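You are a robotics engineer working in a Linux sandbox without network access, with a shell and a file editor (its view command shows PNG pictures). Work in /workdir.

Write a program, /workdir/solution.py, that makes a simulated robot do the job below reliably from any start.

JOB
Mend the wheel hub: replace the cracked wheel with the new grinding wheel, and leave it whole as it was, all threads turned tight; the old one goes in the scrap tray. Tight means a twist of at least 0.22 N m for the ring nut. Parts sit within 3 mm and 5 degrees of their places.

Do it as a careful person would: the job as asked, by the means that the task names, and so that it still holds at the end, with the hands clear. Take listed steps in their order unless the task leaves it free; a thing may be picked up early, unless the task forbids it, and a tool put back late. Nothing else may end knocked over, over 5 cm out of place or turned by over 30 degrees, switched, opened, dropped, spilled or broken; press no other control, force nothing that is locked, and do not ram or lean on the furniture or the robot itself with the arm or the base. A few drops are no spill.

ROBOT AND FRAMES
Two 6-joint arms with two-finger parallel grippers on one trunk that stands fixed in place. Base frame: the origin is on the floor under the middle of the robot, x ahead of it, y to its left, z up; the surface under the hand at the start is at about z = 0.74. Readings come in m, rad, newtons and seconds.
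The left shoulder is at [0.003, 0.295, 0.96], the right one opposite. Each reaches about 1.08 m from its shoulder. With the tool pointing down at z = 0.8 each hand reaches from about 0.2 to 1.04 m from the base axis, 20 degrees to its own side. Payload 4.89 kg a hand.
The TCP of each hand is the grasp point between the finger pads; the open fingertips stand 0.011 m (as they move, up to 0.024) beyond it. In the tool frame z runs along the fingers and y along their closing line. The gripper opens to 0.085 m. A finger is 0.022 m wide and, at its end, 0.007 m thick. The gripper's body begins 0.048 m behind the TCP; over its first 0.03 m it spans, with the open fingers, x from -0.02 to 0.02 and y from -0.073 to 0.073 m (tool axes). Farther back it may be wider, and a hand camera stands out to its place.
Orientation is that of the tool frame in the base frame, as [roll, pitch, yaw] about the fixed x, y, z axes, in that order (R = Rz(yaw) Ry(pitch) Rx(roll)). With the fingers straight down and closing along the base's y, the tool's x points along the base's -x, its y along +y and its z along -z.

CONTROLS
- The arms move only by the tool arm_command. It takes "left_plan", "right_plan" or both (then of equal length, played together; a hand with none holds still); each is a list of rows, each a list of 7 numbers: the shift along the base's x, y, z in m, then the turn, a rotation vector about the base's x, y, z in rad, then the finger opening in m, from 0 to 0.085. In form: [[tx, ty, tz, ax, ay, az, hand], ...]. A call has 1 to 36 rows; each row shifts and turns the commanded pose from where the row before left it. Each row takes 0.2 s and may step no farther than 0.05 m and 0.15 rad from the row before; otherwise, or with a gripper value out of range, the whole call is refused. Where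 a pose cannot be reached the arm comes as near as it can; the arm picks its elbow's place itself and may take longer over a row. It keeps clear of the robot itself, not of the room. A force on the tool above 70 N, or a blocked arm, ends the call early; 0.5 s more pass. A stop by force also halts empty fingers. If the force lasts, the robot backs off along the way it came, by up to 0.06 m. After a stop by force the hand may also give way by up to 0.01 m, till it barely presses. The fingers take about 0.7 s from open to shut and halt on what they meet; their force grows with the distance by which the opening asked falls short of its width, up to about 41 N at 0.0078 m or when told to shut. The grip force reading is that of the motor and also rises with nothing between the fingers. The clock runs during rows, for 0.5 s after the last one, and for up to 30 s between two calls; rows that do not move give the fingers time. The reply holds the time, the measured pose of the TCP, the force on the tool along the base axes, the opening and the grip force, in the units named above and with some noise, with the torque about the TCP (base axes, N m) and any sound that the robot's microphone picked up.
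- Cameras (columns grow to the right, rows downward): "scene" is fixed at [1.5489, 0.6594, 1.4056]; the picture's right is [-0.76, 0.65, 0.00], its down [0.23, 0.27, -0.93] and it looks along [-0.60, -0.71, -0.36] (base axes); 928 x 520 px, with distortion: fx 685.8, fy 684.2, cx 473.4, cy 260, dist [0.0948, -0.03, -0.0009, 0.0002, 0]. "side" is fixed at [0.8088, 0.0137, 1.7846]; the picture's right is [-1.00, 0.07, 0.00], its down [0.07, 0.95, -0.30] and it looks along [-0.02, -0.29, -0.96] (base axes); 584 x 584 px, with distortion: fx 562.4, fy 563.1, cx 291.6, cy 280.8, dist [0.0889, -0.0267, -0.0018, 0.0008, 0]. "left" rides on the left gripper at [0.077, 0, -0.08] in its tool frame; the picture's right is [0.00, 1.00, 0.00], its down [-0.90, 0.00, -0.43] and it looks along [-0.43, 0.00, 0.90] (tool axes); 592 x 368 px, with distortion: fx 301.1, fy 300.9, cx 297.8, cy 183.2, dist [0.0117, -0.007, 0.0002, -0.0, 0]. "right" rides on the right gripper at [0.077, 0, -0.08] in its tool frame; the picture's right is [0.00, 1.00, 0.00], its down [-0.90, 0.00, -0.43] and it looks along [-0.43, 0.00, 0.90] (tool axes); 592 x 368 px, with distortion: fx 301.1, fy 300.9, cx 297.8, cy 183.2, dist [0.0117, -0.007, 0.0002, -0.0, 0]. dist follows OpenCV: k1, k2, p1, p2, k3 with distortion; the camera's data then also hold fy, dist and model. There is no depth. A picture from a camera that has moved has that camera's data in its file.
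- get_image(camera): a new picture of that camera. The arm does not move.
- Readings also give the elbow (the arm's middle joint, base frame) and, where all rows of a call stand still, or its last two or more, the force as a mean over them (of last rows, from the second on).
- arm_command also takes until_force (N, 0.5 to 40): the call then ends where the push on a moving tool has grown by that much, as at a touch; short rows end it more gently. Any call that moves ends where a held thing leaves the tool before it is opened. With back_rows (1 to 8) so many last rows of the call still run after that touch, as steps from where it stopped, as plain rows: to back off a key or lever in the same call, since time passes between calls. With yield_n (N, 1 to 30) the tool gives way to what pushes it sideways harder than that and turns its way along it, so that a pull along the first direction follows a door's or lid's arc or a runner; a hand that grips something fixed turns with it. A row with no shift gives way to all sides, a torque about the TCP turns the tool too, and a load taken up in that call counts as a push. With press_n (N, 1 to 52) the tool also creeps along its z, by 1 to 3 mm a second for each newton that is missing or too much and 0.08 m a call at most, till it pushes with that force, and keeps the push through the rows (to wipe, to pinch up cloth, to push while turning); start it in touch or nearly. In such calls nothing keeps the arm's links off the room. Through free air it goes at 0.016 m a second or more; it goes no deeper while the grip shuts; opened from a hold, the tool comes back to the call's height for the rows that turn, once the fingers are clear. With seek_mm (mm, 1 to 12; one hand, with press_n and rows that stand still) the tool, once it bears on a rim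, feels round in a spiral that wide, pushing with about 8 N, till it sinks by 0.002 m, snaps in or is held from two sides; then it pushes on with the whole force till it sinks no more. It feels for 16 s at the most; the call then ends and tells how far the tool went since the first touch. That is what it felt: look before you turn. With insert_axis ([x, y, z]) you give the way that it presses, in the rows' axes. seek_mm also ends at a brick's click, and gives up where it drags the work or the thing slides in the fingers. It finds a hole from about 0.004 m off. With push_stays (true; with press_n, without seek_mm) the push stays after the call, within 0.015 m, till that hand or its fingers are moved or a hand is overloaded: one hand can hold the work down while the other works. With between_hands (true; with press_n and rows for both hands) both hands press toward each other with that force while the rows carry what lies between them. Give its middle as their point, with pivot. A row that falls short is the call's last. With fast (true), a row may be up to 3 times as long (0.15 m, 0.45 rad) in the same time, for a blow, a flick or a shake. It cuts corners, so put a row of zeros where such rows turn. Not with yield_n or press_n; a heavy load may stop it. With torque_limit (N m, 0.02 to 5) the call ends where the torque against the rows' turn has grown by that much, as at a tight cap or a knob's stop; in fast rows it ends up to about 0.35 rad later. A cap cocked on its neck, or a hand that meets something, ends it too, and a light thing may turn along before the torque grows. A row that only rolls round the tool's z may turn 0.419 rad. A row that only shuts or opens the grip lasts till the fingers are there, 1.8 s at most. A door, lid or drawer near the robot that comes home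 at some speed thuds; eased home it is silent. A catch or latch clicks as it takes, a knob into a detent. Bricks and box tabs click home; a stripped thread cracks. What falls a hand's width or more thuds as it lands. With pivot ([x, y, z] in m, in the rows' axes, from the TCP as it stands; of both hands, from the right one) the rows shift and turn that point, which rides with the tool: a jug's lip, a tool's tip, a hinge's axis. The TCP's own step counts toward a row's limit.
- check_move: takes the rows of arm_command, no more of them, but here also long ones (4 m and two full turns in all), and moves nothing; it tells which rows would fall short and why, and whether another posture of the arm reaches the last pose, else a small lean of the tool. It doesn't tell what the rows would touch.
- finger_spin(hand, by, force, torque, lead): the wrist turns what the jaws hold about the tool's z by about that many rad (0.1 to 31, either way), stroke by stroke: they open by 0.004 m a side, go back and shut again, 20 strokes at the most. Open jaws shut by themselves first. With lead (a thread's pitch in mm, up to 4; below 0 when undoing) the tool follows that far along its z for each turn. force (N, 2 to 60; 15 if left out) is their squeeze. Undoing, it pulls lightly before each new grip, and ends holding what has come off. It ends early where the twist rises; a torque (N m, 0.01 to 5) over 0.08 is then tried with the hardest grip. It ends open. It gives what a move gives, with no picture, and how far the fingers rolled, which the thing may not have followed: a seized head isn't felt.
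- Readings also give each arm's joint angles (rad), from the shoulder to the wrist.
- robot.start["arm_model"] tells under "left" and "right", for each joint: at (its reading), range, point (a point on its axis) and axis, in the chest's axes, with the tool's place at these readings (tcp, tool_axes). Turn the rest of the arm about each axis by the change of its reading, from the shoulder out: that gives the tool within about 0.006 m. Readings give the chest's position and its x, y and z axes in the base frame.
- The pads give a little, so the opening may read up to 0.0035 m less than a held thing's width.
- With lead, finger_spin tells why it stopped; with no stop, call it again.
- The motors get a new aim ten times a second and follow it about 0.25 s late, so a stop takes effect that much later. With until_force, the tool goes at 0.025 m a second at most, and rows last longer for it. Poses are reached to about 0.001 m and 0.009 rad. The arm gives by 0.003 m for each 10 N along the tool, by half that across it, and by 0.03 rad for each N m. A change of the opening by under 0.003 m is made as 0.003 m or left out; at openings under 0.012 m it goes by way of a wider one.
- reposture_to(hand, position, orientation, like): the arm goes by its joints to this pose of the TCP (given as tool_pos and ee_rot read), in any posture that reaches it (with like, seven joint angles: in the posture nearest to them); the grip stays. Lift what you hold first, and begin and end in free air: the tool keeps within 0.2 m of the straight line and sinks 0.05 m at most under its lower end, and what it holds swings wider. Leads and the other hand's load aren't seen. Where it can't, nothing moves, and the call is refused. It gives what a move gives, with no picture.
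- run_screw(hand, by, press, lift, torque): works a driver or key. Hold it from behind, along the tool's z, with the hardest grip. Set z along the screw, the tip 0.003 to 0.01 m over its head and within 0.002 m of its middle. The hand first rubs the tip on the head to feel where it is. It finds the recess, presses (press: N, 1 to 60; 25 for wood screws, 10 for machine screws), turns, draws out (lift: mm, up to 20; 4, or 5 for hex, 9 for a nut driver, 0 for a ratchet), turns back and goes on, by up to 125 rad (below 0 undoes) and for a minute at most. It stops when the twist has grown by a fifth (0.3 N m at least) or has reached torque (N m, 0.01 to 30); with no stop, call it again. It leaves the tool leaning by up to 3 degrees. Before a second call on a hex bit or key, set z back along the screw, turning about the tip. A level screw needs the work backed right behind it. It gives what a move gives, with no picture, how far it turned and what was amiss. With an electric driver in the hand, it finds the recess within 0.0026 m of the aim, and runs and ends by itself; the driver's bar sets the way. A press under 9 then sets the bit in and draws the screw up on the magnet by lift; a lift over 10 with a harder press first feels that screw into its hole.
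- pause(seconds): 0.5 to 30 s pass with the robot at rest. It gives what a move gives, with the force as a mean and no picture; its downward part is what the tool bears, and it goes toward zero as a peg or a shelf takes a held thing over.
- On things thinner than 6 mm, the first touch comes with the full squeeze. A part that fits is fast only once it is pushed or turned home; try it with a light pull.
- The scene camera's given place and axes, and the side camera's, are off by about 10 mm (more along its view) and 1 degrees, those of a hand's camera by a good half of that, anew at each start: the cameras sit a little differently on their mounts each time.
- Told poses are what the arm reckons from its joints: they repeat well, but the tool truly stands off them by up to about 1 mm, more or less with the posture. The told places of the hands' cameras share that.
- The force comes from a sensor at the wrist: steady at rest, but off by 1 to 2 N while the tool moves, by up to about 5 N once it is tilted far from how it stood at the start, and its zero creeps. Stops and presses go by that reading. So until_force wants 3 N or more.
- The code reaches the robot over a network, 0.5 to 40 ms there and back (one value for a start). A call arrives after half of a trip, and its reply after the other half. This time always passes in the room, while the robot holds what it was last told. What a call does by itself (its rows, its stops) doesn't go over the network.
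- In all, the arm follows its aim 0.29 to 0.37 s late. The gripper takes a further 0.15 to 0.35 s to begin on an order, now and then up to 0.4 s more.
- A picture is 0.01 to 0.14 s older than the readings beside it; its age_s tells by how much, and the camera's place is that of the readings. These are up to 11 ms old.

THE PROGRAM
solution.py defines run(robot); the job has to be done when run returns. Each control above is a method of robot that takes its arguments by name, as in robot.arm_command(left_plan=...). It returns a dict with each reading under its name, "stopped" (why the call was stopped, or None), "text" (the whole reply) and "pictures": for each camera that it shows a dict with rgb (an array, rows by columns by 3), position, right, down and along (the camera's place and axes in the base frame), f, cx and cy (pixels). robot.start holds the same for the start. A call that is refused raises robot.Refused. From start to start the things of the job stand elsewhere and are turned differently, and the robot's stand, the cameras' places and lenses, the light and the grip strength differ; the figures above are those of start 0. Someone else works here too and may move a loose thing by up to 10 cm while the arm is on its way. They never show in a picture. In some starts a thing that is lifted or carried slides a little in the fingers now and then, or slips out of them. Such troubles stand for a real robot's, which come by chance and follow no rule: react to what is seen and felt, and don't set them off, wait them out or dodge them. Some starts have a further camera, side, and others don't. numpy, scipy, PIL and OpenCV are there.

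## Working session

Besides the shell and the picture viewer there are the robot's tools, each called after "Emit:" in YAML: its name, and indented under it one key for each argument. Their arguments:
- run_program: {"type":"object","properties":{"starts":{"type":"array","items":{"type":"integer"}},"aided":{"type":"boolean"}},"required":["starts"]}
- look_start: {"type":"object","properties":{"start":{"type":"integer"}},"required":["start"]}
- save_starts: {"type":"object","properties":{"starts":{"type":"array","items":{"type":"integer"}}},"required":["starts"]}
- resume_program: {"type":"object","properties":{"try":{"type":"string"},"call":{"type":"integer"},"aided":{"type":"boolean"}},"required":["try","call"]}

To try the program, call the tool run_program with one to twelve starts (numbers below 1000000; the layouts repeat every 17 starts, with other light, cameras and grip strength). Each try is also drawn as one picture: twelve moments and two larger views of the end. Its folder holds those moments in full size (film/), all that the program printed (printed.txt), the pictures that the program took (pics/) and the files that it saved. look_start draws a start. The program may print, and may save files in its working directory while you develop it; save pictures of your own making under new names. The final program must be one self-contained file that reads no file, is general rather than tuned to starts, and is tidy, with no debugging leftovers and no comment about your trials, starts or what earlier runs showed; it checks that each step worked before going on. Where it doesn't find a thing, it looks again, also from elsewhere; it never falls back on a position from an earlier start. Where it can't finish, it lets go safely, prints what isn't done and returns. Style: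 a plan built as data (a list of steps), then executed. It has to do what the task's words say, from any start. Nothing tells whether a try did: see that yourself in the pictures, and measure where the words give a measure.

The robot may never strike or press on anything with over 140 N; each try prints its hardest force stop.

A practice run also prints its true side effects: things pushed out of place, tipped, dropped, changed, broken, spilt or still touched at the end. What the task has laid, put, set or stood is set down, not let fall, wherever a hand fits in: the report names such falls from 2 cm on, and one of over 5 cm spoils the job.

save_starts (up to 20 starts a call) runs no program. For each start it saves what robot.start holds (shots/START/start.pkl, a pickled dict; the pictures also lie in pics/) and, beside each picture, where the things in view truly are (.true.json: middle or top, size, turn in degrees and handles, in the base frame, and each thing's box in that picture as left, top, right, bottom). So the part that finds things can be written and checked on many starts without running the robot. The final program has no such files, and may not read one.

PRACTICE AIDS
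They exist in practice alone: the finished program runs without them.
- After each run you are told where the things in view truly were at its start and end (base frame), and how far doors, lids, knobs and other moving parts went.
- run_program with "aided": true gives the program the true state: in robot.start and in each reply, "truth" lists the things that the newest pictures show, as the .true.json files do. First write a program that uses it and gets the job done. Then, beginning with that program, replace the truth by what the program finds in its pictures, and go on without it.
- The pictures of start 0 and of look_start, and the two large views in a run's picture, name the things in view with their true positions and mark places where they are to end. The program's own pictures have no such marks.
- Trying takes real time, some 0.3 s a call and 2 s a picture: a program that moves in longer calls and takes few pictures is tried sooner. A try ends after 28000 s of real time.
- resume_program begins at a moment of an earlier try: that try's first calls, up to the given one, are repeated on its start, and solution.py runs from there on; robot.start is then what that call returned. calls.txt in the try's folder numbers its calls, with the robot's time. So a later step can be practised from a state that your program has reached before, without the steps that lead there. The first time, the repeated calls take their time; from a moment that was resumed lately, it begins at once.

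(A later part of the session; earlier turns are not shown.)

```bash
cd /workdir/dev; cat > kin.py <<'E'
import pickle, numpy as np
from scipy.spatial.transform import Rotation as Rot
np.set_printoptions(precision=4,suppress=True,linewidth=160)
d=pickle.load(open('/workdir/shots/0/start.pkl','rb'))
def rot(a,t): return Rot.from_rotvec(np.asarray(a,float)*t).as_matrix()
class Arm:
    def __init__(s,h):
        m=d['arm_model'][h]; s.h=h
        s.P=np.array(m['point'])+[0,0,.96];s.A=np.array(m['axis']);s.at=np.array(m['at']);s.tcp=np.array(m['tcp'])+[0,0,.96];s.R=np.array(m['tool_axes']).T
        s.rng=np.array(m['range'])
        s.P,s.A,s.tcp,s.R=s.fk(np.zeros(7)); s.at=np.zeros(7); s.A=np.round(s.A); s.R=np.round(s.R)
    def fk(s,q):
        R=np.eye(3);t=np.zeros(3);pts=[];ax=[]
        for i in range(7):
            pts.append(R@s.P[i]+t);ax.append(R@s.A[i])
            if i==2: continue
            r=rot(s.A[i]/np.linalg.norm(s.A[i]),q[i]-s.at[i])
            t=R@(s.P[i]-r@s.P[i])+t;R=R@r
        return np.array(pts),np.array(ax),R@s.tcp+t,R@s.R
    def ik(s,p,R):
        sg=1 if s.h=='right' else -1
        base=s.P[0]; z=R[:,2]; w=p-0.242*z-base
        r=np.hypot(w[0],w[1]); 
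        if r<.14: return []
        az=np.arctan2(w[1],w[0])-sg*np.arcsin(.134/r)
        u=np.array([np.cos(az),np.sin(az),0]); n=np.array([-u[1],u[0],0])
        out=[]
        for f in (1,-1):
            e=np.cross(z,n); 
            if np.linalg.norm(e)<1e-6: continue
            e=f*e/np.linalg.norm(e)
            v=w-.1*e; a,b=v@u,v[2]
            c=(a*a+b*b-.425**2-.392**2)/(2*.425*.392)
            if abs(c)>1: continue
            q3=np.arccos(c); q2=np.arctan2(a,b)-np.arctan2(.392*np.sin(q3),.425+.392*np.cos(q3))
            q4=q2+q3-np.arctan2(-e[2],e@u)
            q4=(q4+1.152)%(2*np.pi)-1.152
            q=np.array([sg*az,q2,0,q3,q4,0,0.])
            _,A,_,R0=s.fk(q); q[5]=np.arctan2(np.cross(R0[:,2],z)@A[5],R0[:,2]@z)
            _,A,_,R0=s.fk(q); q[6]=np.arctan2(np.cross(R0[:,0],R[:,0])@A[6],R0[:,0]@R[:,0])
            if np.all(q>=s.rng[:,0]-1e-9)&np.all(q<=s.rng[:,1]+1e-9): out.append(q)
        return out
ARM={h:Arm(h) for h in('left','right')}
def side(az,pitch,flip=1):
    z=np.array([np.cos(az)*np.cos(pitch),np.sin(az)*np.cos(pitch),-np.sin(pitch)])
    x=flip*np.array([-np.sin(az),np.cos(az),0]); return np.c_[x,np.cross(z,x),z]
if __name__=='__main__':
    for h in ARM:
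        R=Rot.from_euler('xyz',d[h+'_ee_rot']).as_matrix()
        print(ARM[h].ik(np.array(d[h+'_tool_pos']),R), d[h+'_joint angles'])
    for hub in [(0.85,-.29),(.85,-.19),(.8,-.34),(.8,-.24)]:
        hub=np.array(hub); c=np.r_[hub+[.24,.01],.807]
        print('hub',hub)
        for pit in (0,10,20):
          for az in range(-60,61,10):
            R=side(np.radians(az),np.radians(pit)); a=np.radians(az)
            p=c-.058*np.array([np.cos(a),np.sin(a),0])
            for q in ARM['right'].ik(p,R):
                P,A,t,_=ARM['right'].fk(q)
                wc=p-.242*R[:,2]
                if P[4][2]>wc[2]: print(pit,az,q,'w1',P[4]-np.r_[hub,0],'w2',P[5]-np.r_[hub,0],'wc',wc-np.r_[hub,0])
E
python3 kin.py
```

```text
[array([0.4293, 0.2847, 0.    , 1.3759, 1.6604, 1.5713, 0.4287]), array([ 0.4293,  0.9012,  0.    ,  0.3882,  4.4307, -1.5713, -2.7129])] [0.429, 0.284, 0.0, 1.375, 1.66, 1.571, 0.429]
[array([-0.1909, -0.1536,  0.    ,  1.6978,  1.5441,  1.5702, -0.1914]), array([-0.1909,  0.3252,  0.    ,  1.1749,  4.6416, -1.5702,  2.9502])] [-0.19, -0.154, 0.0, 1.698, 1.545, 1.571, -0.19]
hub [ 0.85 -0.29]
0 -30 [ 0.1966  1.55    0.      0.1793  0.1584 -2.291  -1.5708] w1 [0.005  0.0354 0.9069] w2 [-0.0198  0.16    0.9069] wc [-0.0198  0.16    0.807 ]
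0 -20 [ 0.1424  1.3368  0.      0.6309  0.3969 -2.0622 -1.5708] w1 [-0.0239 -0.0131  0.9069] w2 [-0.0419  0.1126  0.9069] wc [-0.0419  0.1126  0.807 ]
0 -10 [ 0.0784  1.2486  0.      0.8211  0.4989 -1.8237 -1.5708] w1 [-0.0455 -0.0645  0.9069] w2 [-0.0555  0.0621  0.9069] wc [-0.0554  0.0621  0.807 ]
0 0 [ 0.0082  1.2053  0.      0.9154  0.55   -1.579  -1.5708] w1 [-0.059  -0.117   0.9069] w2 [-0.06    0.01    0.9069] wc [-0.06   0.01   0.807]
0 10 [-0.063   1.1964  0.      0.935   0.5606 -1.3332 -1.5708] w1 [-0.0635 -0.1689  0.9069] w2 [-0.0555 -0.0421  0.9069] wc [-0.0554 -0.0421  0.807 ]
0 20 [-0.1299  1.2203  0.      0.8827  0.5322 -1.0918 -1.5708] w1 [-0.0584 -0.2185  0.9069] w2 [-0.0419 -0.0926  0.9069] wc [-0.0419 -0.0926  0.807 ]
0 30 [-0.1878  1.2816  0.      0.7497  0.4605 -0.8594 -1.5708] w1 [-0.0435 -0.2648  0.9069] w2 [-0.0198 -0.14    0.9069] wc [-0.0198 -0.14    0.807 ]
0 40 [-0.2338  1.4018  0.      0.4922  0.3232 -0.6388 -1.5708] w1 [-0.0192 -0.3064  0.9069] w2 [ 0.0102 -0.1828  0.9069] wc [ 0.0102 -0.1828  0.807 ]
10 -20 [ 0.1401  1.3773  0.      0.4372  0.0466 -2.0519 -1.4786] w1 [-0.0013 -0.0117  0.947 ] w2 [-0.0191  0.1141  0.947 ] wc [-0.0385  0.1113  0.849 ]
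10 -10 [ 0.0771  1.256   0.      0.6914  0.1965 -1.8186 -1.5262] w1 [-0.0242 -0.0638  0.9473] w2 [-0.034   0.0628  0.9473] wc [-0.0518  0.0615  0.849 ]
10 0 [ 0.0082  1.2034  0.      0.8022  0.2603 -1.5788 -1.5694] w1 [-0.0379 -0.1169  0.9474] w2 [-0.039   0.0101  0.9474] wc [-0.0563  0.01    0.849 ]
10 10 [-0.0618  1.1947  0.      0.821   0.2654 -1.3381 -1.6126] w1 [-0.0419 -0.1693  0.9474] w2 [-0.034  -0.0426  0.9473] wc [-0.0518 -0.0415  0.849 ]
10 20 [-0.1276  1.2279  0.      0.7516  0.2128 -1.1019 -1.6602] w1 [-0.0353 -0.2198  0.947 ] w2 [-0.0192 -0.0938  0.947 ] wc [-0.0385 -0.0913  0.849 ]
10 30 [-0.1847  1.3164  0.      0.5669  0.0844 -0.8755 -1.7185] w1 [-0.0177 -0.2672  0.9464] w2 [ 0.0056 -0.1423  0.9463] wc [-0.0166 -0.1382  0.849 ]
20 -10 [ 0.0736  1.3251  0.      0.4512 -0.1537 -1.8036 -1.4844] w1 [ 0.0033 -0.0645  0.9833] w2 [-0.006   0.0621  0.9833] wc [-0.0411  0.0596  0.8898]
20 0 [ 0.0081  1.2516  0.      0.6026 -0.0657 -1.5784 -1.568 ] w1 [-0.0102 -0.1167  0.9837] w2 [-0.0112  0.0103  0.9836] wc [-0.0454  0.01    0.8898]
20 10 [-0.0584  1.2422  0.      0.6229 -0.0637 -1.3521 -1.6518] w1 [-0.0135 -0.1684  0.9834] w2 [-0.0061 -0.0416  0.9833] wc [-0.0411 -0.0396  0.8898]
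20 20 [-0.121   1.2916  0.      0.5233 -0.1434 -1.1312 -1.7428] w1 [-0.006  -0.2183  0.9823] w2 [ 0.0093 -0.0922  0.9822] wc [-0.0282 -0.0876  0.8898]
20 30 [-0.1755  1.4706  0.      0.1575 -0.3866 -0.9214 -1.8508] w1 [ 0.013  -0.2653  0.98  ] w2 [ 0.0351 -0.1402  0.98  ] wc [-0.0072 -0.1327  0.8898]
hub [ 0.85 -0.19]
0 -20 [ 0.2659  1.5478  0.      0.1838  0.1608 -2.1857 -1.5708] w1 [-0.0085 -0.0099  0.9069] w2 [-0.0419  0.1126  0.9069] wc [-0.0419  0.1126  0.807 ]
0 -10 [ 0.2081  1.3524  0.      0.5976  0.3792 -1.9535 -1.5708] w1 [-0.0292 -0.0622  0.9069] w2 [-0.0554  0.0621  0.9069] wc [-0.0554  0.0621  0.807 ]
0 0 [ 0.1424  1.2759  0.      0.762   0.4671 -1.7132 -1.5708] w1 [-0.042  -0.1157  0.9069] w2 [-0.06    0.01    0.9069] wc [-0.06   0.01   0.807]
0 10 [ 0.0728  1.2456  0.      0.8276  0.5025 -1.469  -1.5708] w1 [-0.0462 -0.1688  0.9069] w2 [-0.0555 -0.0421  0.9069] wc [-0.0554 -0.0421  0.807 ]
0 20 [ 0.0045  1.2525  0.      0.8127  0.4944 -1.2263 -1.5708] w1 [-0.0413 -0.2196  0.9069] w2 [-0.0419 -0.0926  0.9069] wc [-0.0419 -0.0926  0.807 ]
0 30 [-0.0574  1.2982  0.      0.7138  0.4412 -0.9898 -1.5708] w1 [-0.0271 -0.2668  0.9069] w2 [-0.0198 -0.14    0.9069] wc [-0.0198 -0.14    0.807 ]
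0 40 [-0.1091  1.4001  0.      0.4957  0.3251 -0.7636 -1.5708] w1 [-0.0036 -0.3091  0.9069] w2 [ 0.0102 -0.1828  0.9069] wc [ 0.0102 -0.1828  0.807 ]
10 -10 [ 0.2064  1.3964  0.      0.3968  0.0347 -1.9456 -1.5014] w1 [-0.0075 -0.059   0.9472] w2 [-0.0336  0.0653  0.9471] wc [-0.0518  0.0615  0.849 ]
10 0 [ 0.1417  1.2888  0.      0.6222  0.1639 -1.7103 -1.546 ] w1 [-0.021  -0.1133  0.9474] w2 [-0.039   0.0125  0.9473] wc [-0.0563  0.01    0.849 ]
10 10 [ 0.0733  1.2518  0.      0.7     0.2056 -1.4711 -1.5884] w1 [-0.0251 -0.1669  0.9474] w2 [-0.0344 -0.0402  0.9474] wc [-0.0518 -0.0415  0.849 ]
10 20 [ 0.0062  1.2636  0.      0.6757  0.1834 -1.2333 -1.6327] w1 [-0.0193 -0.2182  0.9472] w2 [-0.0201 -0.0912  0.9472] wc [-0.0385 -0.0913  0.849 ]
10 30 [-0.0547  1.3307  0.      0.5358  0.0881 -1.0024 -1.6837] w1 [-0.003  -0.2661  0.9468] w2 [ 0.0039 -0.1393  0.9467] wc [-0.0166 -0.1382  0.849 ]
20 0 [ 0.1397  1.3809  0.      0.3348 -0.2074 -1.702  -1.5227] w1 [ 0.0064 -0.111   0.9836] w2 [-0.0113  0.0148  0.9835] wc [-0.0454  0.01    0.8898]
20 10 [ 0.0747  1.3217  0.      0.4574 -0.1423 -1.477  -1.605 ] w1 [ 0.0027 -0.1637  0.9836] w2 [-0.0068 -0.037   0.9836] wc [-0.0411 -0.0396  0.8898]
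20 20 [ 0.011   1.3438  0.      0.4132 -0.182  -1.2539 -1.6905] w1 [ 0.0092 -0.2142  0.983 ] w2 [ 0.0078 -0.0872  0.9829] wc [-0.0282 -0.0876  0.8898]
hub [ 0.8  -0.34]
0 -40 [ 0.1926  1.4009  0.      0.4941  0.3242 -2.4615 -1.5708] w1 [0.0345 0.0782 0.9069] w2 [0.0102 0.2028 0.9069] wc [0.0102 0.2028 0.807 ]
0 -30 [ 0.1442  1.2482  0.      0.8219  0.4994 -2.2386 -1.5708] w1 [-0.0016  0.0343  0.9069] w2 [-0.0198  0.16    0.9069] wc [-0.0198  0.16    0.807 ]
0 -20 [ 0.0831  1.1587  0.      1.0179  0.6058 -2.003  -1.5708] w1 [-0.0314 -0.014   0.9069] w2 [-0.0419  0.1126  0.9069] wc [-0.0419  0.1126  0.807 ]
0 -10 [ 0.0118  1.1041  0.      1.1392  0.6726 -1.7571 -1.5708] w1 [-0.054  -0.0649  0.9069] w2 [-0.0555  0.0621  0.9069] wc [-0.0554  0.0621  0.807 ]
0 0 [-0.065   1.0775  0.      1.1989  0.7057 -1.5058 -1.5708] w1 [-0.0683 -0.1167  0.9069] w2 [-0.06    0.01    0.9069] wc [-0.06   0.01   0.807]
0 10 [-0.1414  1.0769  0.      1.2004  0.7065 -1.2549 -1.5708] w1 [-0.0734 -0.1678  0.9069] w2 [-0.0555 -0.0421  0.9069] wc [-0.0554 -0.0421  0.807 ]
0 20 [-0.2112  1.1022  0.      1.1436  0.675  -1.0106 -1.5708] w1 [-0.0686 -0.2168  0.9069] w2 [-0.0419 -0.0926  0.9069] wc [-0.0419 -0.0926  0.807 ]
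0 30 [-0.2696  1.1553  0.      1.0254  0.6099 -0.7776 -1.5708] w1 [-0.0537 -0.2624  0.9069] w2 [-0.0198 -0.14    0.9069] wc [-0.0198 -0.14    0.807 ]
0 40 [-0.3141  1.2428  0.      0.8339  0.5058 -0.5585 -1.5708] w1 [-0.0291 -0.3036  0.9069] w2 [ 0.0102 -0.1828  0.9069] wc [ 0.0102 -0.1828  0.807 ]
0 50 [-0.3442  1.3904  0.      0.5165  0.3361 -0.3539 -1.5708] w1 [ 0.0043 -0.3394  0.9069] w2 [ 0.0472 -0.2198  0.9069] wc [ 0.0472 -0.2198  0.807 ]
10 -30 [ 0.1412  1.2673  0.      0.6699  0.146  -2.2237 -1.4355] w1 [0.0229 0.0355 0.9465] w2 [0.005  0.1612 0.9465] wc [-0.0166  0.1582  0.849 ]
10 -20 [ 0.0809  1.1526  0.      0.9108  0.301  -1.9938 -1.4913] w1 [-0.0092 -0.0137  0.9471] w2 [-0.0195  0.1129  0.9471] wc [-0.0385  0.1113  0.849 ]
10 -10 [ 0.0108  1.0876  0.      1.0487  0.3879 -1.7533 -1.5382] w1 [-0.0328 -0.0654  0.9474] w2 [-0.0342  0.0616  0.9473] wc [-0.0518  0.0615  0.849 ]
10 0 [-0.0647  1.0574  0.      1.113   0.4247 -1.5071 -1.582 ] w1 [-0.0472 -0.1179  0.9474] w2 [-0.039   0.0089  0.9474] wc [-0.0563  0.01    0.849 ]
10 10 [-0.1397  1.0588  0.      1.1106  0.4153 -1.2615 -1.6272] w1 [-0.0515 -0.1698  0.9473] w2 [-0.0338 -0.044   0.9472] wc [-0.0518 -0.0415  0.849 ]
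10 20 [-0.2083  1.0923  0.      1.04    0.3567 -1.0228 -1.6786] w1 [-0.0448 -0.2198  0.9469] w2 [-0.0186 -0.0956  0.9468] wc [-0.0385 -0.0913  0.849 ]
10 30 [-0.2659  1.1642  0.      0.8895  0.2376 -0.7965 -1.7441] w1 [-0.0266 -0.2671  0.946 ] w2 [ 0.0068 -0.1445  0.9459] wc [-0.0166 -0.1382  0.849 ]
10 40 [-0.31    1.2989  0.      0.6104  0.0192 -0.5863 -1.8395] w1 [ 0.0041 -0.311   0.9439] w2 [ 0.0429 -0.19    0.9438] wc [ 0.013  -0.1805  0.849 ]
20 -30 [ 0.1323  1.3438  0.      0.4195 -0.238  -2.1811 -1.3134] w1 [0.051  0.0323 0.9806] w2 [0.0342 0.1582 0.9805] wc [-0.0072  0.1527  0.8898]
20 -20 [ 0.0747  1.1849  0.      0.7439 -0.022  -1.9675 -1.4177] w1 [ 0.0183 -0.0163  0.9826] w2 [0.0088 0.1104 0.9825] wc [-0.0282  0.1076  0.8898]
20 -10 [ 0.0079  1.1064  0.      0.9039  0.0851 -1.7422 -1.5078] w1 [-0.0054 -0.0672  0.9835] w2 [-0.0064  0.0598  0.9834] wc [-0.0411  0.0596  0.8898]
20 0 [-0.0637  1.0722  0.      0.9743  0.126  -1.511  -1.5926] w1 [-0.0193 -0.1189  0.9837] w2 [-0.0112  0.0078  0.9836] wc [-0.0454  0.01    0.8898]
20 10 [-0.1348  1.0757  0.      0.9685  0.1085 -1.2807 -1.6797] w1 [-0.0228 -0.1702  0.9831] w2 [-0.0057 -0.0444  0.9831] wc [-0.0411 -0.0396  0.8898]
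20 20 [-0.2001  1.1187  0.      0.8836  0.0281 -1.0582 -1.7771] w1 [-0.015  -0.2199  0.9817] w2 [ 0.0102 -0.0954  0.9816] wc [-0.0282 -0.0876  0.8898]
20 30 [-0.2552  1.2131  0.      0.6956 -0.1347 -0.8499 -1.8963] w1 [ 0.0048 -0.2671  0.9787] w2 [ 0.0369 -0.1442  0.9787] wc [-0.0072 -0.1327  0.8898]
20 40 [-0.2977  1.4386  0.      0.2425 -0.4795 -0.6622 -2.0565] w1 [ 0.0373 -0.3112  0.9728] w2 [ 0.0745 -0.1898  0.9728] wc [ 0.0214 -0.1735  0.8898]
hub [ 0.8  -0.24]
0 -30 [ 0.272   1.3768  0.      0.5455  0.3515 -2.3664 -1.5708] w1 [0.0143 0.0377 0.9069] w2 [-0.0198  0.16    0.9069] wc [-0.0198  0.16    0.807 ]
0 -20 [ 0.2189  1.242   0.      0.8355  0.5067 -2.1388 -1.5708] w1 [-0.0143 -0.0114  0.9069] w2 [-0.0419  0.1126  0.9069] wc [-0.0419  0.1126  0.807 ]
0 -10 [ 0.1543  1.1632  0.      1.008   0.6004 -1.8996 -1.5708] w1 [-0.0359 -0.0634  0.9069] w2 [-0.0555  0.0621  0.9069] wc [-0.0554  0.0621  0.807 ]
0 0 [ 0.0815  1.1186  0.      1.107   0.6547 -1.6523 -1.5708] w1 [-0.0497 -0.1166  0.9069] w2 [-0.06    0.01    0.9069] wc [-0.06   0.01   0.807]
0 10 [ 0.0057  1.1024  0.      1.1431  0.6747 -1.402  -1.5708] w1 [-0.0547 -0.1691  0.9069] w2 [-0.0555 -0.0421  0.9069] wc [-0.0554 -0.0421  0.807 ]
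0 20 [-0.0671  1.1133  0.      1.1188  0.6613 -1.1546 -1.5708] w1 [-0.0504 -0.2193  0.9069] w2 [-0.0419 -0.0926  0.9069] wc [-0.0419 -0.0926  0.807 ]
0 30 [-0.1314  1.1521  0.      1.0324  0.6138 -0.9158 -1.5708] w1 [-0.0365 -0.2659  0.9069] w2 [-0.0198 -0.14    0.9069] wc [-0.0198 -0.14    0.807 ]
0 40 [-0.1834  1.2234  0.      0.8759  0.5285 -0.6893 -1.5708] w1 [-0.013  -0.3077  0.9069] w2 [ 0.0102 -0.1828  0.9069] wc [ 0.0102 -0.1828  0.807 ]
0 50 [-0.2214  1.3433  0.      0.6169  0.3895 -0.4768 -1.5708] w1 [ 0.0193 -0.3437  0.9069] w2 [ 0.0472 -0.2198  0.9069] wc [ 0.0472 -0.2198  0.807 ]
10 -30 [ 0.2687  1.4782  0.      0.2289 -0.1097 -2.3478 -1.3965] w1 [0.0406 0.0422 0.9459] w2 [0.0069 0.1646 0.9459] wc [-0.0166  0.1582  0.849 ]
10 -20 [ 0.2163  1.2551  0.      0.6948  0.1732 -2.1265 -1.4611] w1 [ 0.0088 -0.0083  0.9468] w2 [-0.0185  0.1157  0.9468] wc [-0.0385  0.1113  0.849 ]
10 -10 [ 0.1527  1.1562  0.      0.9028  0.3041 -1.8928 -1.5119] w1 [-0.0144 -0.0613  0.9473] w2 [-0.0338  0.0642  0.9472] wc [-0.0518  0.0615  0.849 ]
10 0 [ 0.0811  1.1036  0.      1.0143  0.372  -1.6506 -1.5567] w1 [-0.0287 -0.1152  0.9474] w2 [-0.039   0.0114  0.9474] wc [-0.0563  0.01    0.849 ]
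10 10 [ 0.0066  1.0861  0.      1.0518  0.3901 -1.4054 -1.6002] w1 [-0.0334 -0.1683  0.9474] w2 [-0.0342 -0.0413  0.9473] wc [-0.0518 -0.0415  0.849 ]
10 20 [-0.065   1.1016  0.      1.0194  0.3599 -1.1634 -1.647 ] w1 [-0.0278 -0.2193  0.9472] w2 [-0.0196 -0.0926  0.9471] wc [-0.0385 -0.0913  0.849 ]
10 30 [-0.1282  1.1533  0.      0.9109  0.2752 -0.9305 -1.7025] w1 [-0.0114 -0.2669  0.9466] w2 [ 0.0048 -0.1409  0.9465] wc [-0.0166 -0.1382  0.849 ]
10 40 [-0.1795  1.2551  0.      0.6988  0.1138 -0.7112 -1.7769] w1 [ 0.0165 -0.3102  0.9454] w2 [ 0.0392 -0.1852  0.9453] wc [ 0.013  -0.1805  0.849 ]
10 50 [-0.2172  1.5211  0.      0.1484 -0.2654 -0.5093 -1.892 ] w1 [ 0.0569 -0.3487  0.9424] w2 [ 0.0843 -0.2247  0.9423] wc [ 0.0495 -0.217   0.849 ]
20 -20 [ 0.2086  1.3237  0.      0.4586 -0.1937 -2.0912 -1.3606] w1 [ 0.0367 -0.0085  0.9816] w2 [0.0104 0.1158 0.9815] wc [-0.0282  0.1076  0.8898]
20 -10 [ 0.1478  1.1893  0.      0.7334 -0.0145 -1.8731 -1.457 ] w1 [ 0.0131 -0.0608  0.9831] w2 [-0.0057  0.0648  0.983 ] wc [-0.0411  0.0596  0.8898]
20 0 [ 0.0798  1.1259  0.      0.8632  0.0682 -1.6458 -1.5434] w1 [-0.0011 -0.1139  0.9836] w2 [-0.0112  0.0127  0.9836] wc [-0.0454  0.01    0.8898]
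20 10 [ 0.0092  1.1066  0.      0.9035  0.0857 -1.4155 -1.6278] w1 [-0.0053 -0.1662  0.9835] w2 [-0.0065 -0.0392  0.9835] wc [-0.0411 -0.0396  0.8898]
20 20 [-0.0587  1.1276  0.      0.8623  0.0416 -1.1889 -1.7175] w1 [ 0.0011 -0.2166  0.9827] w2 [ 0.0086 -0.0898  0.9826] wc [-0.0282 -0.0876  0.8898]
20 30 [-0.119   1.1954  0.      0.727  -0.0751 -0.9726 -1.8215] w1 [ 0.0188 -0.2637  0.9807] w2 [ 0.0339 -0.1376  0.9807] wc [-0.0072 -0.1327  0.8898]
20 40 [-0.1683  1.346   0.      0.4246 -0.3123 -0.7726 -1.9535] w1 [ 0.0484 -0.3069  0.9769] w2 [ 0.0696 -0.1817  0.9768] wc [ 0.0214 -0.1735  0.8898]
```

```bash
cd /workdir/dev; cat > lib0.py <<'E'
import numpy as np, pickle
from scipy.spatial.transform import Rotation as Rot
np.set_printoptions(precision=4,suppress=True,linewidth=200)
def down(yaw=0.,tilt=0.):
    return Rot.from_euler('z',yaw).as_matrix()@Rot.from_euler('y',-tilt).as_matrix()@np.diag([-1.,1,-1])
def side(az,pitch,flip=1):
    z=np.array([np.cos(az)*np.cos(pitch),np.sin(az)*np.cos(pitch),-np.sin(pitch)])
    x=flip*np.array([-np.sin(az),np.cos(az),0]); return np.c_[x,np.cross(z,x),z]
class H:
    def __init__(s,robot,h):
        s.r=robot;s.h=h;s.last=robot.start;s.g=min(.085,s.last[h+'_width']); s.n=0
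    @property
    def p(s): return np.array(s.last[s.h+'_tool_pos'])
    @property
    def R(s): return Rot.from_euler('xyz',s.last[s.h+'_ee_rot']).as_matrix()
    @property
    def F(s): return np.array(s.last[s.h+'_contact_force'])
    @property
    def w(s): return s.last[s.h+'_width']
    def log(s,tag):
        L=s.last;h=s.h
        extra=[l for l in L['text'].split('\n') if not l.startswith(('left_','right_','t:','chest'))]
        print(f"{tag:12s} t={L['t']:.1f} p={s.p} F={s.F} T={L[h+'_torque']} w={s.w} gf={L[h+'_grasp_force']} stop={L['stopped']}",extra or '')
    def cmd(s,rows,tag='cmd',**k):
        s.last=s.r.arm_command(**{s.h+'_plan':[[float(x) for x in r] for r in rows]},**k); s.log(tag); return s.last
    def go(s,p=None,R=None,g=None,step=.04,rs=.14,tag='go',hold=0,**k):
        if g is not None: s.g=g
        d=np.zeros(3) if p is None else np.array(p)-s.p
        a=np.zeros(3) if R is None else Rot.from_matrix(R@s.R.T).as_rotvec()
        n=int(max(1,np.ceil(np.linalg.norm(d)/step),np.ceil(np.linalg.norm(a)/rs)))
        rows=[np.r_[d/n,a/n,s.g]]*n+[np.r_[np.zeros(6),s.g]]*hold
        for i in range(0,len(rows),36):
            s.cmd(rows[i:i+36],tag,**k)
            if s.last['stopped']: break
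        return s.last
    def by(s,d,**k): return s.go(s.p+np.array(d),**k)
    def grip(s,g,n=3): s.g=g; return s.cmd([[0,0,0,0,0,0,g]]*n,'grip')
    def pic(s,c=None):
        r=s.r.get_image(camera=c or s.h); s.last=r; return r
    def spin(s,**k):
        s.last=s.r.finger_spin(hand=s.h,**k); s.log('spin'); return s.last
def truth(r,name):
    for t in r.get('truth',[]) if isinstance(r.get('truth',[]),list) else r['truth']['things']:
        if t['name']==name: return t
E
cat > e1.py <<'E'
def run(robot):
    a=H(robot,'right')
    hub=np.array([.85,-.29,0])
    a.go(hub+[0,0,1.0],down()); r=a.pic(); print(r.keys(), list(r['pictures']))
    a.go(hub+[0,0,.92]); a.pic()
    a.grip(.05)
    a.go(hub+[0,0,.8885],step=.02,hold=2); a.pic()
    a.grip(0)
    a.pic()
    for i in range(8): a.by([0,0,.0015],hold=2,tag='pull')
    a.by([0,0,.03]); a.pic(); a.pic('scene')
    print(a.last['text'])
E
cat lib0.py e1.py > ../solution.py
```

```text
(no output)
```

Emit:
run_program:
  starts: [13]
  aided: true

```text
start 13: the program crashed; ended at 3 s after 2 calls; force stops 0; side effects: none; picture: runs/002_start13/film.png
truly, at the start (base frame, m): grinding wheel middle [1.09, -0.28, 0.807], turned -180.0 degrees; outer flange middle [0.85, -0.29, 0.834], turned -180.0 degrees; thrust washer middle [0.85, -0.29, 0.847], turned -180.0 degrees; ring nut middle [0.85, -0.29, 0.857], turned -180.0 degrees; nose cap middle [0.85, -0.29, 0.873], turned -180.0 degrees; cracked wheel middle [0.85, -0.29, 0.817], turned -180.0 degrees; hub tray top [0.6, -0.29, 0.744], turned -180.0 degrees; scrap tray middle [0.6, -0.29, 0.752], turned -180.0 degrees
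truly, at the end (base frame, m): grinding wheel middle [1.09, -0.28, 0.807], turned -180.0 degrees; outer flange middle [0.85, -0.29, 0.834], turned -180.0 degrees; thrust washer middle [0.85, -0.29, 0.847], turned -180.0 degrees; ring nut middle [0.85, -0.29, 0.857], turned -180.0 degrees; nose cap middle [0.85, -0.29, 0.873], turned -180.0 degrees; cracked wheel middle [0.85, -0.29, 0.817], turned -180.0 degrees; hub tray top [0.6, -0.29, 0.744], turned -180.0 degrees; leaflet middle [0.945, -0.488, 0.873], turned 178.0 degrees; scrap tray middle [0.6, -0.29, 0.752], turned -180.0 degrees
go           t=2.7 p=[ 0.8498 -0.2893  1.0008] F=[ 0.  -0.1 -0.2] T=[0.01, 0.01, 0.01] w=0.0852 gf=0.1 stop=None ["right joints allow a turn about the tool's z of: [2.967, -2.967]"]
dict_keys(['stopped', 'text', 'taken', 'truth', 'pictures']) ['right']
Traceback (most recent call last):
  File "solution.py", line 49, in run
    a.go(hub+[0,0,.92]); a.pic()
    ~~~~^^^^^^^^^^^^^^^
  File "solution.py", line 28, in go
    d=np.zeros(3) if p is None else np.array(p)-s.p
                                                ^^^
  File "solution.py", line 13, in p
    def p(s): return np.array(s.last[s.h+'_tool_pos'])
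                              ~~~~~~^^^^^^^^^^^^^^^^^
KeyError: 'right_tool_pos'
```

```bash
cd /workdir/dev; sed -i 's/r=s.r.get_image(camera=c or s.h); s.last=r; return r/r=s.r.get_image(camera=c or s.h); return r/' lib0.py; cat lib0.py e1.py > ../solution.py; ls ../runs/002_start13 ../runs/002_start13/*/; cat ../runs/002_start13/calls.txt
```

```text
../runs/002_start13:
calls.txt
film
film.png
pics
printed.txt
solution.py

../runs/002_start13/film/:
00_0s.png
01_0s.png
02_0s.png
03_0s.png
04_0s.png
05_0s.png
06_3s.png
07_3s.png
08_3s.png
09_3s.png
10_3s.png
11_3s.png

../runs/002_start13/pics/:
000_left.json
000_left.png
000_right.json
000_right.png
000_scene.json
000_scene.png
000_side.json
000_side.png
002_right.json
002_right.png
1 2.7 s arm_command
2 2.7 s get_image
```

Emit:
run_program:
  starts: [13]
  aided: true

```text
start 13: the program ran to its end; ended at 20 s after 20 calls; force stops 0; side effects: hub cap is still touched; picture: runs/003_start13/film.png
truly, at the start (base frame, m): grinding wheel middle [1.09, -0.28, 0.807], turned -180.0 degrees; outer flange middle [0.85, -0.29, 0.834], turned -180.0 degrees; thrust washer middle [0.85, -0.29, 0.847], turned -180.0 degrees; ring nut middle [0.85, -0.29, 0.857], turned -180.0 degrees; nose cap middle [0.85, -0.29, 0.873], turned -180.0 degrees; cracked wheel middle [0.85, -0.29, 0.817], turned -180.0 degrees; hub tray top [0.6, -0.29, 0.744], turned -180.0 degrees; scrap tray middle [0.6, -0.29, 0.752], turned -180.0 degrees
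truly, at the end (base frame, m): grinding wheel middle [1.09, -0.28, 0.807], turned -180.0 degrees; outer flange middle [0.85, -0.29, 0.834], turned -180.0 degrees; thrust washer middle [0.85, -0.29, 0.847], turned -180.0 degrees; ring nut middle [0.85, -0.29, 0.857], turned -180.0 degrees; nose cap middle [0.85, -0.289, 0.914], turned -180.0 degrees; cracked wheel middle [0.85, -0.29, 0.817], turned -180.0 degrees; hub tray top [0.6, -0.29, 0.744], turned -180.0 degrees; leaflet middle [0.945, -0.488, 0.873], turned 178.0 degrees; scrap tray middle [0.6, -0.29, 0.752], turned -180.0 degrees
 a turn about the tool's z of: [2.967, -2.967]"]
pull         t=10.5 p=[ 0.8499 -0.291   0.8894] F=[ 2.1 -1.9 -2.1] T=[-0.06, -0.02, -0.01] w=0.032 gf=42.1 stop=None ["right joints allow a turn about the tool's z of: [2.967, -2.967]"]
pull         t=11.7 p=[ 0.8499 -0.291   0.8894] F=[ 2.5 -1.7 -3.9] T=[-0.09, -0.05, -0.01] w=0.032 gf=41.8 stop=None ["right joints allow a turn about the tool's z of: [2.967, -2.967]"]
pull         t=12.9 p=[ 0.8496 -0.2905  0.8934] F=[ 1.2 -1.5 -0.5] T=[-0.08, -0.07, 0.01] w=0.032 gf=41.8 stop=None ["right joints allow a turn about the tool's z of: [2.967, -2.967]", 'heard: pop']
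pull         t=14.1 p=[ 0.8498 -0.2906  0.8942] F=[ 0.5 -0.4 -1.4] T=[-0.03, 0.01, 0.01] w=0.032 gf=41.8 stop=None ["right joints allow a turn about the tool's z of: [2.967, -2.967]"]
pull         t=15.3 p=[ 0.8498 -0.2905  0.8961] F=[ 0.7 -0.3 -1. ] T=[0.04, 0.08, 0.0] w=0.032 gf=41.4 stop=None ["right joints allow a turn about the tool's z of: [2.967, -2.967]"]
pull         t=16.5 p=[ 0.8498 -0.2906  0.8972] F=[ 0.4  0.  -0.4] T=[0.0, 0.06, -0.02] w=0.032 gf=41.6 stop=None ["right joints allow a turn about the tool's z of: [2.967, -2.967]"]
pull         t=17.8 p=[ 0.8496 -0.2907  0.8991] F=[ 0.3 -0.1 -0.3] T=[0.03, 0.04, -0.01] w=0.032 gf=41.7 stop=None ["right joints allow a turn about the tool's z of: [2.967, -2.967]"]
pull         t=19.0 p=[ 0.8497 -0.2907  0.9001] F=[ 0.3  0.2 -0.8] T=[-0.03, 0.03, -0.01] w=0.032 gf=41.9 stop=None ["right joints allow a turn about the tool's z of: [2.967, -2.967]"]
go           t=19.8 p=[ 0.8499 -0.2907  0.9301] F=[ 0.4 -0.4 -0.9] T=[0.06, 0.06, 0.0] w=0.032 gf=41.5 stop=None ["right joints allow a turn about the tool's z of: [2.967, -2.967]"]
t: 19.8
left_tool_pos: [0.4743, -0.0092, 1.1576]
left_ee_rot: [3.14, 0.0, -3.138]
left_contact_force: [0.2, -0.1, -0.3]
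left_torque: [0.0, 0.02, -0.03]
left_width: 0.0852
left_grasp_force: 0.1
left_joint angles: [0.578, 0.213, 0.0, 1.295, 1.508, 1.573, 0.579]
left_elbow: [0.132, 0.365, 1.3749]
right_tool_pos: [0.8499, -0.2907, 0.9301]
right_ee_rot: [-3.14, 0.002, -3.142]
right_contact_force: [0.4, -0.4, -0.9]
right_torque: [0.06, 0.06, 0.0]
right_width: 0.032
right_grasp_force: 41.5
right_joint angles: [-0.005, 0.803, 0.0, 0.983, 1.787, 1.573, -0.005]
right_elbow: [0.3661, -0.4153, 1.2551]
right joints allow a turn about the tool's z of: [2.967, -2.967]
chest position: [0.0003, -0.0002, 0.96]
chest axes: [[1.0, 0.0, -0.0001], [0.0, 1.0, 0.0001], [0.0001, -0.0001, 1.0]]
```

```bash
cd /workdir/dev; cat > mont.py <<'E'
import sys,glob
from PIL import Image
def mont(files,out='/tmp/m.png',cols=2,scale=1.0,crop=None):
    ims=[Image.open(f).convert('RGB') for f in files]
    if crop: ims=[i.crop(crop) for i in ims]
    w,h=ims[0].size; w=int(w*scale);h=int(h*scale)
    M=Image.new('RGB',(w*cols,h*((len(ims)+cols-1)//cols)))
    for i,im in enumerate(ims):
        k=min(w/im.size[0],h/im.size[1]); M.paste(im.resize((int(im.size[0]*k),int(im.size[1]*k)),Image.LANCZOS),((i%cols)*w,(i//cols)*h))
    M.save(out)
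if __name__=='__main__':
    mont(sys.argv[3:],cols=int(sys.argv[1]),scale=float(sys.argv[2]))
E
sed -i "s/if not l.startswith(('left_','right_','t:','chest'))/if not l.startswith(('left_','right_','t:','chest')) and 'joints allow' not in l/" lib0.py
head -8 ../runs/003_start13/printed.txt | cut -c1-150; ls ../runs/003_start13/pics; python3 mont.py 2 1.4 $(ls ../runs/003_start13/pics/*.png | grep -v 000_)
```

```text
go           t=2.7 p=[ 0.8497 -0.2891  1.0007] F=[ 0.1 -0.1 -0.5] T=[0.02, 0.02, 0.01] w=0.0852 gf=0.1 stop=None ["right joints allow a turn about the
dict_keys(['stopped', 'text', 'taken', 'truth', 'pictures']) ['right']
go           t=3.9 p=[ 0.8497 -0.2905  0.9204] F=[ 0.  -0.3  0. ] T=[0.02, 0.02, 0.0] w=0.0852 gf=0.2 stop=None ["right joints allow a turn about the 
grip         t=5.8 p=[ 0.8503 -0.2905  0.9197] F=[ 0.2  0.  -0.3] T=[-0.03, 0.04, 0.0] w=0.0503 gf=0.0 stop=None ["right joints allow a turn about the
go           t=7.2 p=[ 0.8501 -0.2896  0.8889] F=[ 0.1 -0.4  0.3] T=[0.07, 0.03, 0.02] w=0.0503 gf=0.1 stop=None ["right joints allow a turn about the
grip         t=9.2 p=[ 0.85   -0.291   0.8894] F=[-0.1 -2.7  0.5] T=[-0.08, 0.04, -0.01] w=0.032 gf=41.8 stop=None ["right joints allow a turn about t
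pull         t=10.5 p=[ 0.8499 -0.291   0.8894] F=[ 2.1 -1.9 -2.1] T=[-0.06, -0.02, -0.01] w=0.032 gf=42.1 stop=None ["right joints allow a turn about
pull         t=11.7 p=[ 0.8499 -0.291   0.8894] F=[ 2.5 -1.7 -3.9] T=[-0.09, -0.05, -0.01] w=0.032 gf=41.8 stop=None ["right joints allow a turn about
000_left.json
000_left.png
000_right.json
000_right.png
000_scene.json
000_scene.png
000_side.json
000_side.png
002_right.json
002_right.png
004_right.json
004_right.png
008_right.json
008_right.png
010_right.json
010_right.png
022_right.json
022_right.png
023_scene.json
023_scene.png
```

View /tmp/m.png

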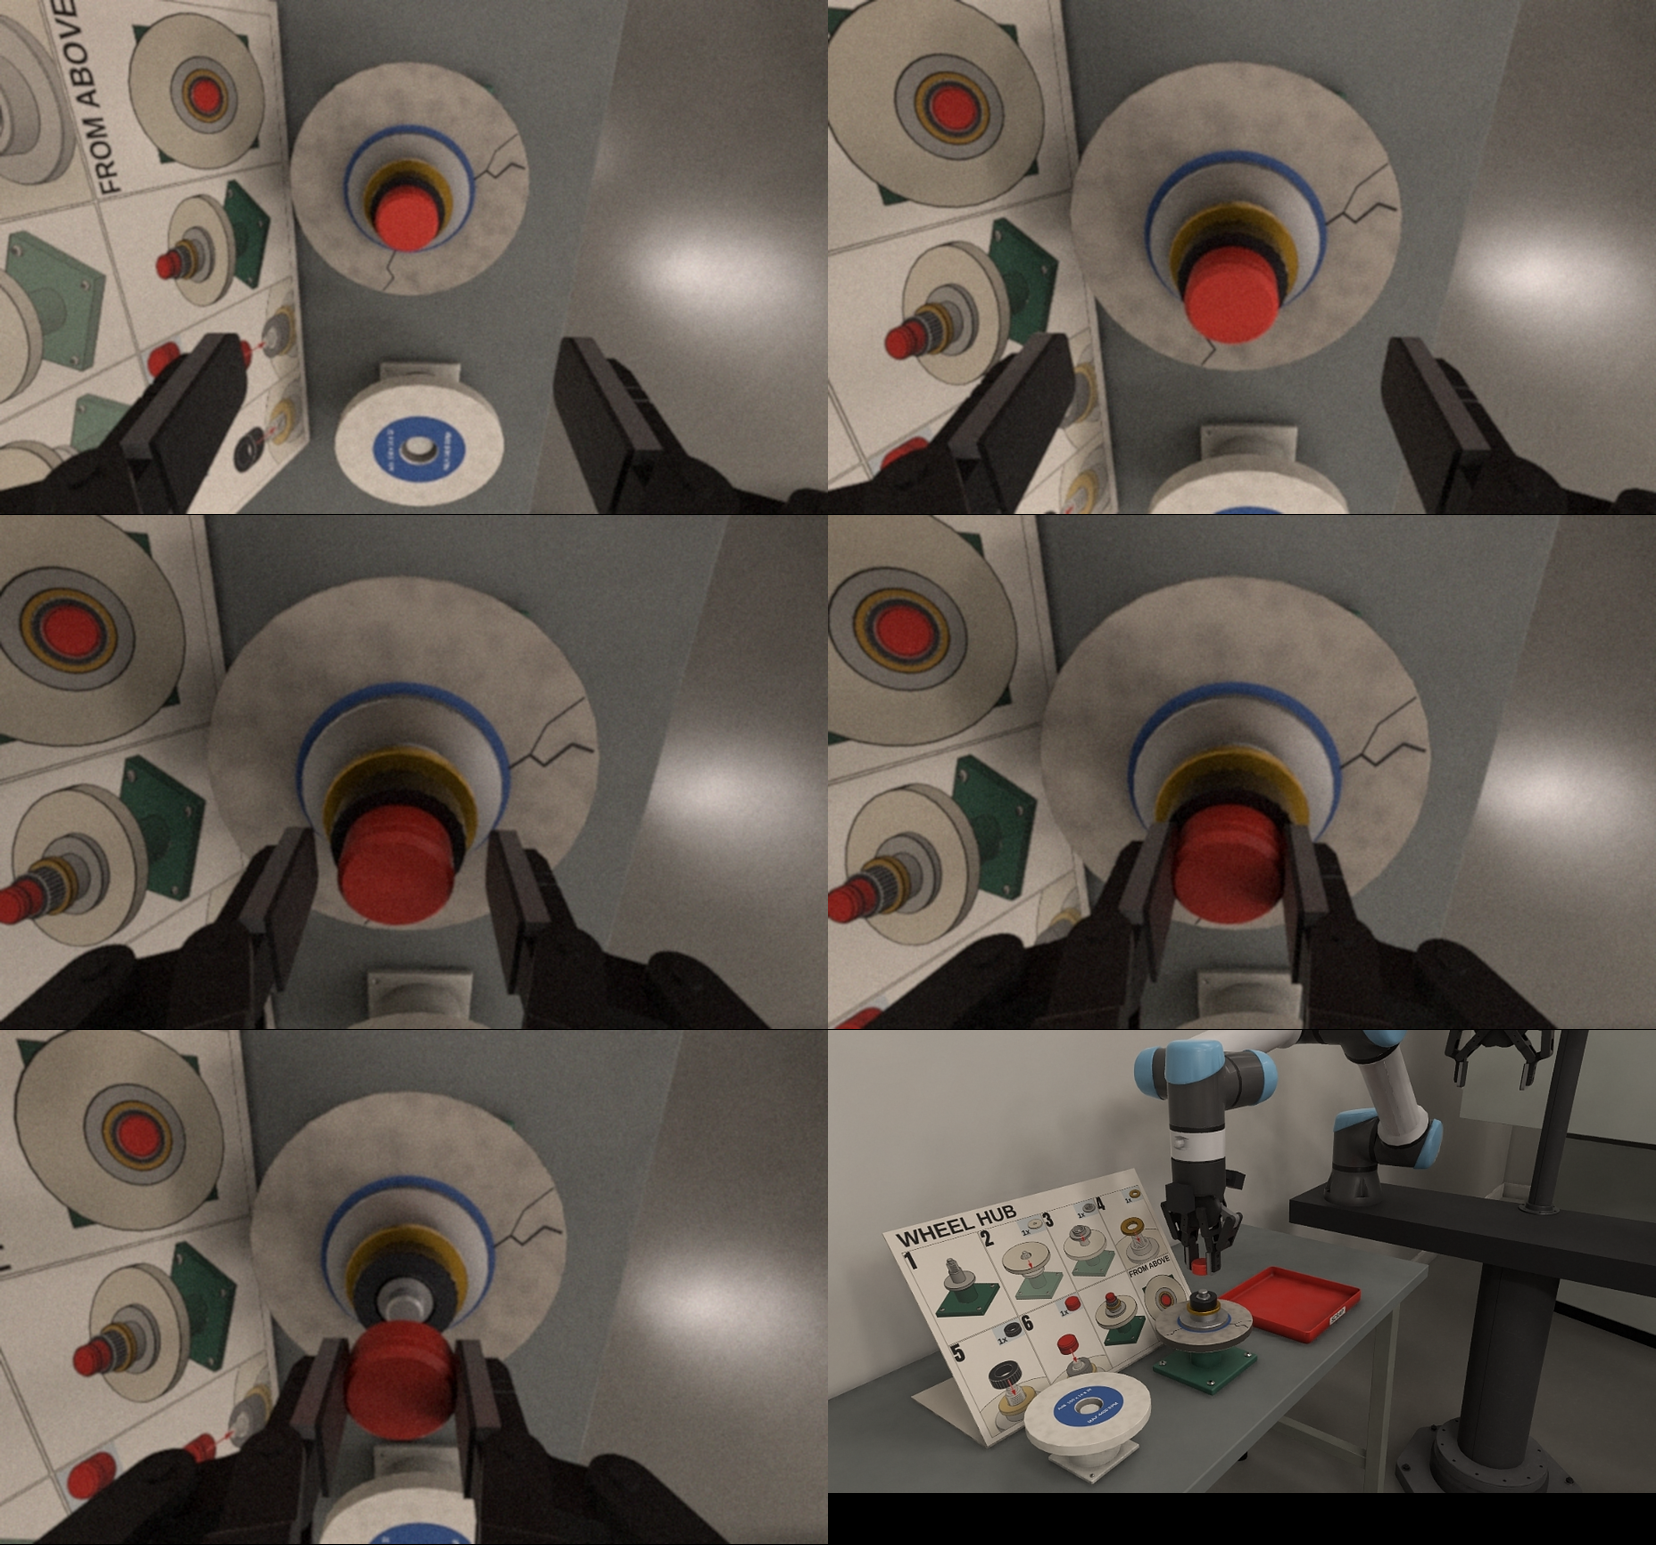

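```bash
cd /workdir/dev; cat >> lib0.py <<'E'
def tip(w): return 0.011+np.sqrt(.0575**2-(w/2-.0055)**2)-.044
def tr(r,*names):
    T=r['truth']; T=T['things'] if isinstance(T,dict) else T
    for t in T:
        if t['name'] in names: print('   TRUTH',t['name'],t.get('centre'),t['yaw'],t.get('tilt'))
E
cat > e2.py <<'E'
def run(robot):
    a=H(robot,'right'); a.g=0
    hub=np.array([.85,-.29,0])
    a.go(hub+[-.41,.05,.93])
    a.go(hub+[-.41,.05,.772],hold=2)
    a.by([0,0,-.016],step=.002,until_force=3)
    a.grip(.05); a.by([0,0,.08]); tr(a.pic(),'nose cap')
    a.go(hub+[-.41,.05,.93]); a.go(hub+[0,0,.93],g=.06); a.pic()
    a.go(hub+[0,0,.852+tip(.042)],step=.02,hold=2); a.pic()
    for i in range(6):
        a.spin(by=-3.14,lead=-2.,force=25); print(a.last['right_ee_rot']); tr(a.pic(),'ring nut')
E
cat lib0.py e2.py > ../solution.py
```

```text
(no output)
```

Emit:
resume_program:
  try: "runs/003_start13"
  call: 18
  aided: true

```text
start 13: the program ran to its end; ended at 193 s after 23 calls; force stops 0; side effects: none; picture: runs/004_start13/film.png
truly, at the start (base frame, m): grinding wheel middle [1.09, -0.28, 0.807], turned -180.0 degrees; outer flange middle [0.85, -0.29, 0.834], turned -180.0 degrees; thrust washer middle [0.85, -0.29, 0.847], turned -180.0 degrees; ring nut middle [0.85, -0.29, 0.857], turned -180.0 degrees; nose cap middle [0.85, -0.29, 0.873], turned -180.0 degrees; cracked wheel middle [0.85, -0.29, 0.817], turned -180.0 degrees; hub tray top [0.6, -0.29, 0.744], turned -180.0 degrees; scrap tray middle [0.6, -0.29, 0.752], turned -180.0 degrees
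truly, at the end (base frame, m): grinding wheel middle [1.09, -0.28, 0.807], turned -180.0 degrees; outer flange middle [0.85, -0.29, 0.834], turned -180.0 degrees; thrust washer middle [0.85, -0.29, 0.847], turned -180.0 degrees; ring nut middle [0.85, -0.29, 0.863], turned 180.0 degrees; nose cap middle [0.44, -0.239, 0.748], turned -180.0 degrees; cracked wheel middle [0.85, -0.29, 0.817], turned -180.0 degrees; hub tray top [0.6, -0.29, 0.744], turned -180.0 degrees; leaflet middle [0.945, -0.488, 0.873], turned 178.0 degrees; scrap tray middle [0.6, -0.29, 0.752], turned -180.0 degrees
       t=24.4 p=[ 0.4403 -0.2397  0.7725] F=[0.3 0.2 0.1] T=[-0.02, 0.03, 0.02] w=0.032 gf=42.5 stop=None 
go           t=26.3 p=[ 0.4406 -0.2397  0.7641] F=[ 0.1  0.1 -0.1] T=[-0.01, 0.0, 0.02] w=0.032 gf=42.2 stop=stopped in row 7 (right hand): the force on the tool changed by as much as was asked; the commanded pose now lies on the row's line, as far along as the tool got ["stopped in row 7 (right hand): the force on the tool changed by as much as was asked; the commanded pose now lies on the row's line, as far along as the tool got"]
grip         t=27.9 p=[ 0.4406 -0.2397  0.7641] F=[ 0.4 -0.3 -0.3] T=[0.04, 0.07, 0.01] w=0.05 gf=0.0 stop=None 
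go           t=28.9 p=[ 0.4404 -0.2398  0.8443] F=[ 0.1 -0.6 -0.8] T=[0.1, 0.01, 0.0] w=0.05 gf=0.1 stop=None 
   TRUTH nose cap [0.44, -0.239, 0.748] -180.0 0
go           t=30.2 p=[ 0.4399 -0.2399  0.9303] F=[ 0.2 -0.1 -0.6] T=[0.05, 0.04, 0.0] w=0.05 gf=0.0 stop=None 
go           t=33.0 p=[ 0.8504 -0.29    0.9307] F=[ 0.3  0.1 -0.6] T=[-0.01, 0.05, 0.02] w=0.06 gf=0.1 stop=None 
go           t=34.7 p=[ 0.8504 -0.2905  0.8736] F=[ 0.   0.1 -0.6] T=[-0.02, 0.01, 0.0] w=0.06 gf=0.0 stop=None 
spin         t=68.4 p=[ 0.8509 -0.2908  0.8748] F=[ 0.3 -0.3 -0.1] T=[0.06, 0.04, 0.01] w=0.0632 gf=0.0 stop=None ['fingers rolled: -3.142', 'strokes: 4']
[-3.137, 0.005, 3.133]
   TRUTH ring nut [0.85, -0.29, 0.858] 0.0 0
spin         t=93.5 p=[ 0.8507 -0.2908  0.8761] F=[ 0.4 -0.1 -0.4] T=[0.03, 0.08, 0.01] w=0.0632 gf=0.0 stop=None ['fingers rolled: -3.142', 'strokes: 3']
[-3.131, 0.011, 3.13]
   TRUTH ring nut [0.85, -0.29, 0.859] -180.0 0
spin         t=118.3 p=[ 0.8506 -0.2906  0.8775] F=[ 0.3 -0.2 -0.3] T=[0.04, 0.06, 0.02] w=0.0621 gf=0.1 stop=None ['fingers rolled: -3.142', 'strokes: 3']
[-3.126, 0.007, 3.124]
   TRUTH ring nut [0.85, -0.29, 0.86] 0.0 0
spin         t=143.2 p=[ 0.8506 -0.2904  0.8784] F=[ 0.  -0.2 -0.3] T=[0.04, 0.03, 0.0] w=0.0621 gf=0.1 stop=None ['fingers rolled: -3.142', 'strokes: 3']
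[-3.115, 0.009, 3.126]
   TRUTH ring nut [0.85, -0.29, 0.861] 180.0 0
spin         t=167.7 p=[ 0.8507 -0.2904  0.8792] F=[ 0.  -0.7 -0.2] T=[0.09, 0.01, 0.04] w=0.0632 gf=0.0 stop=None ['fingers rolled: -3.142', 'strokes: 3']
[-3.11, 0.01, 3.121]
   TRUTH ring nut [0.85, -0.29, 0.862] 0.0 0
spin         t=193.0 p=[ 0.8507 -0.2903  0.8801] F=[ 0.6 -0.2 -0.4] T=[0.05, 0.07, 0.01] w=0.0632 gf=0.1 stop=None ['fingers rolled: -3.142', 'strokes: 3']
[-3.105, 0.014, 3.119]
   TRUTH ring nut [0.85, -0.29, 0.863] 180.0 0
```

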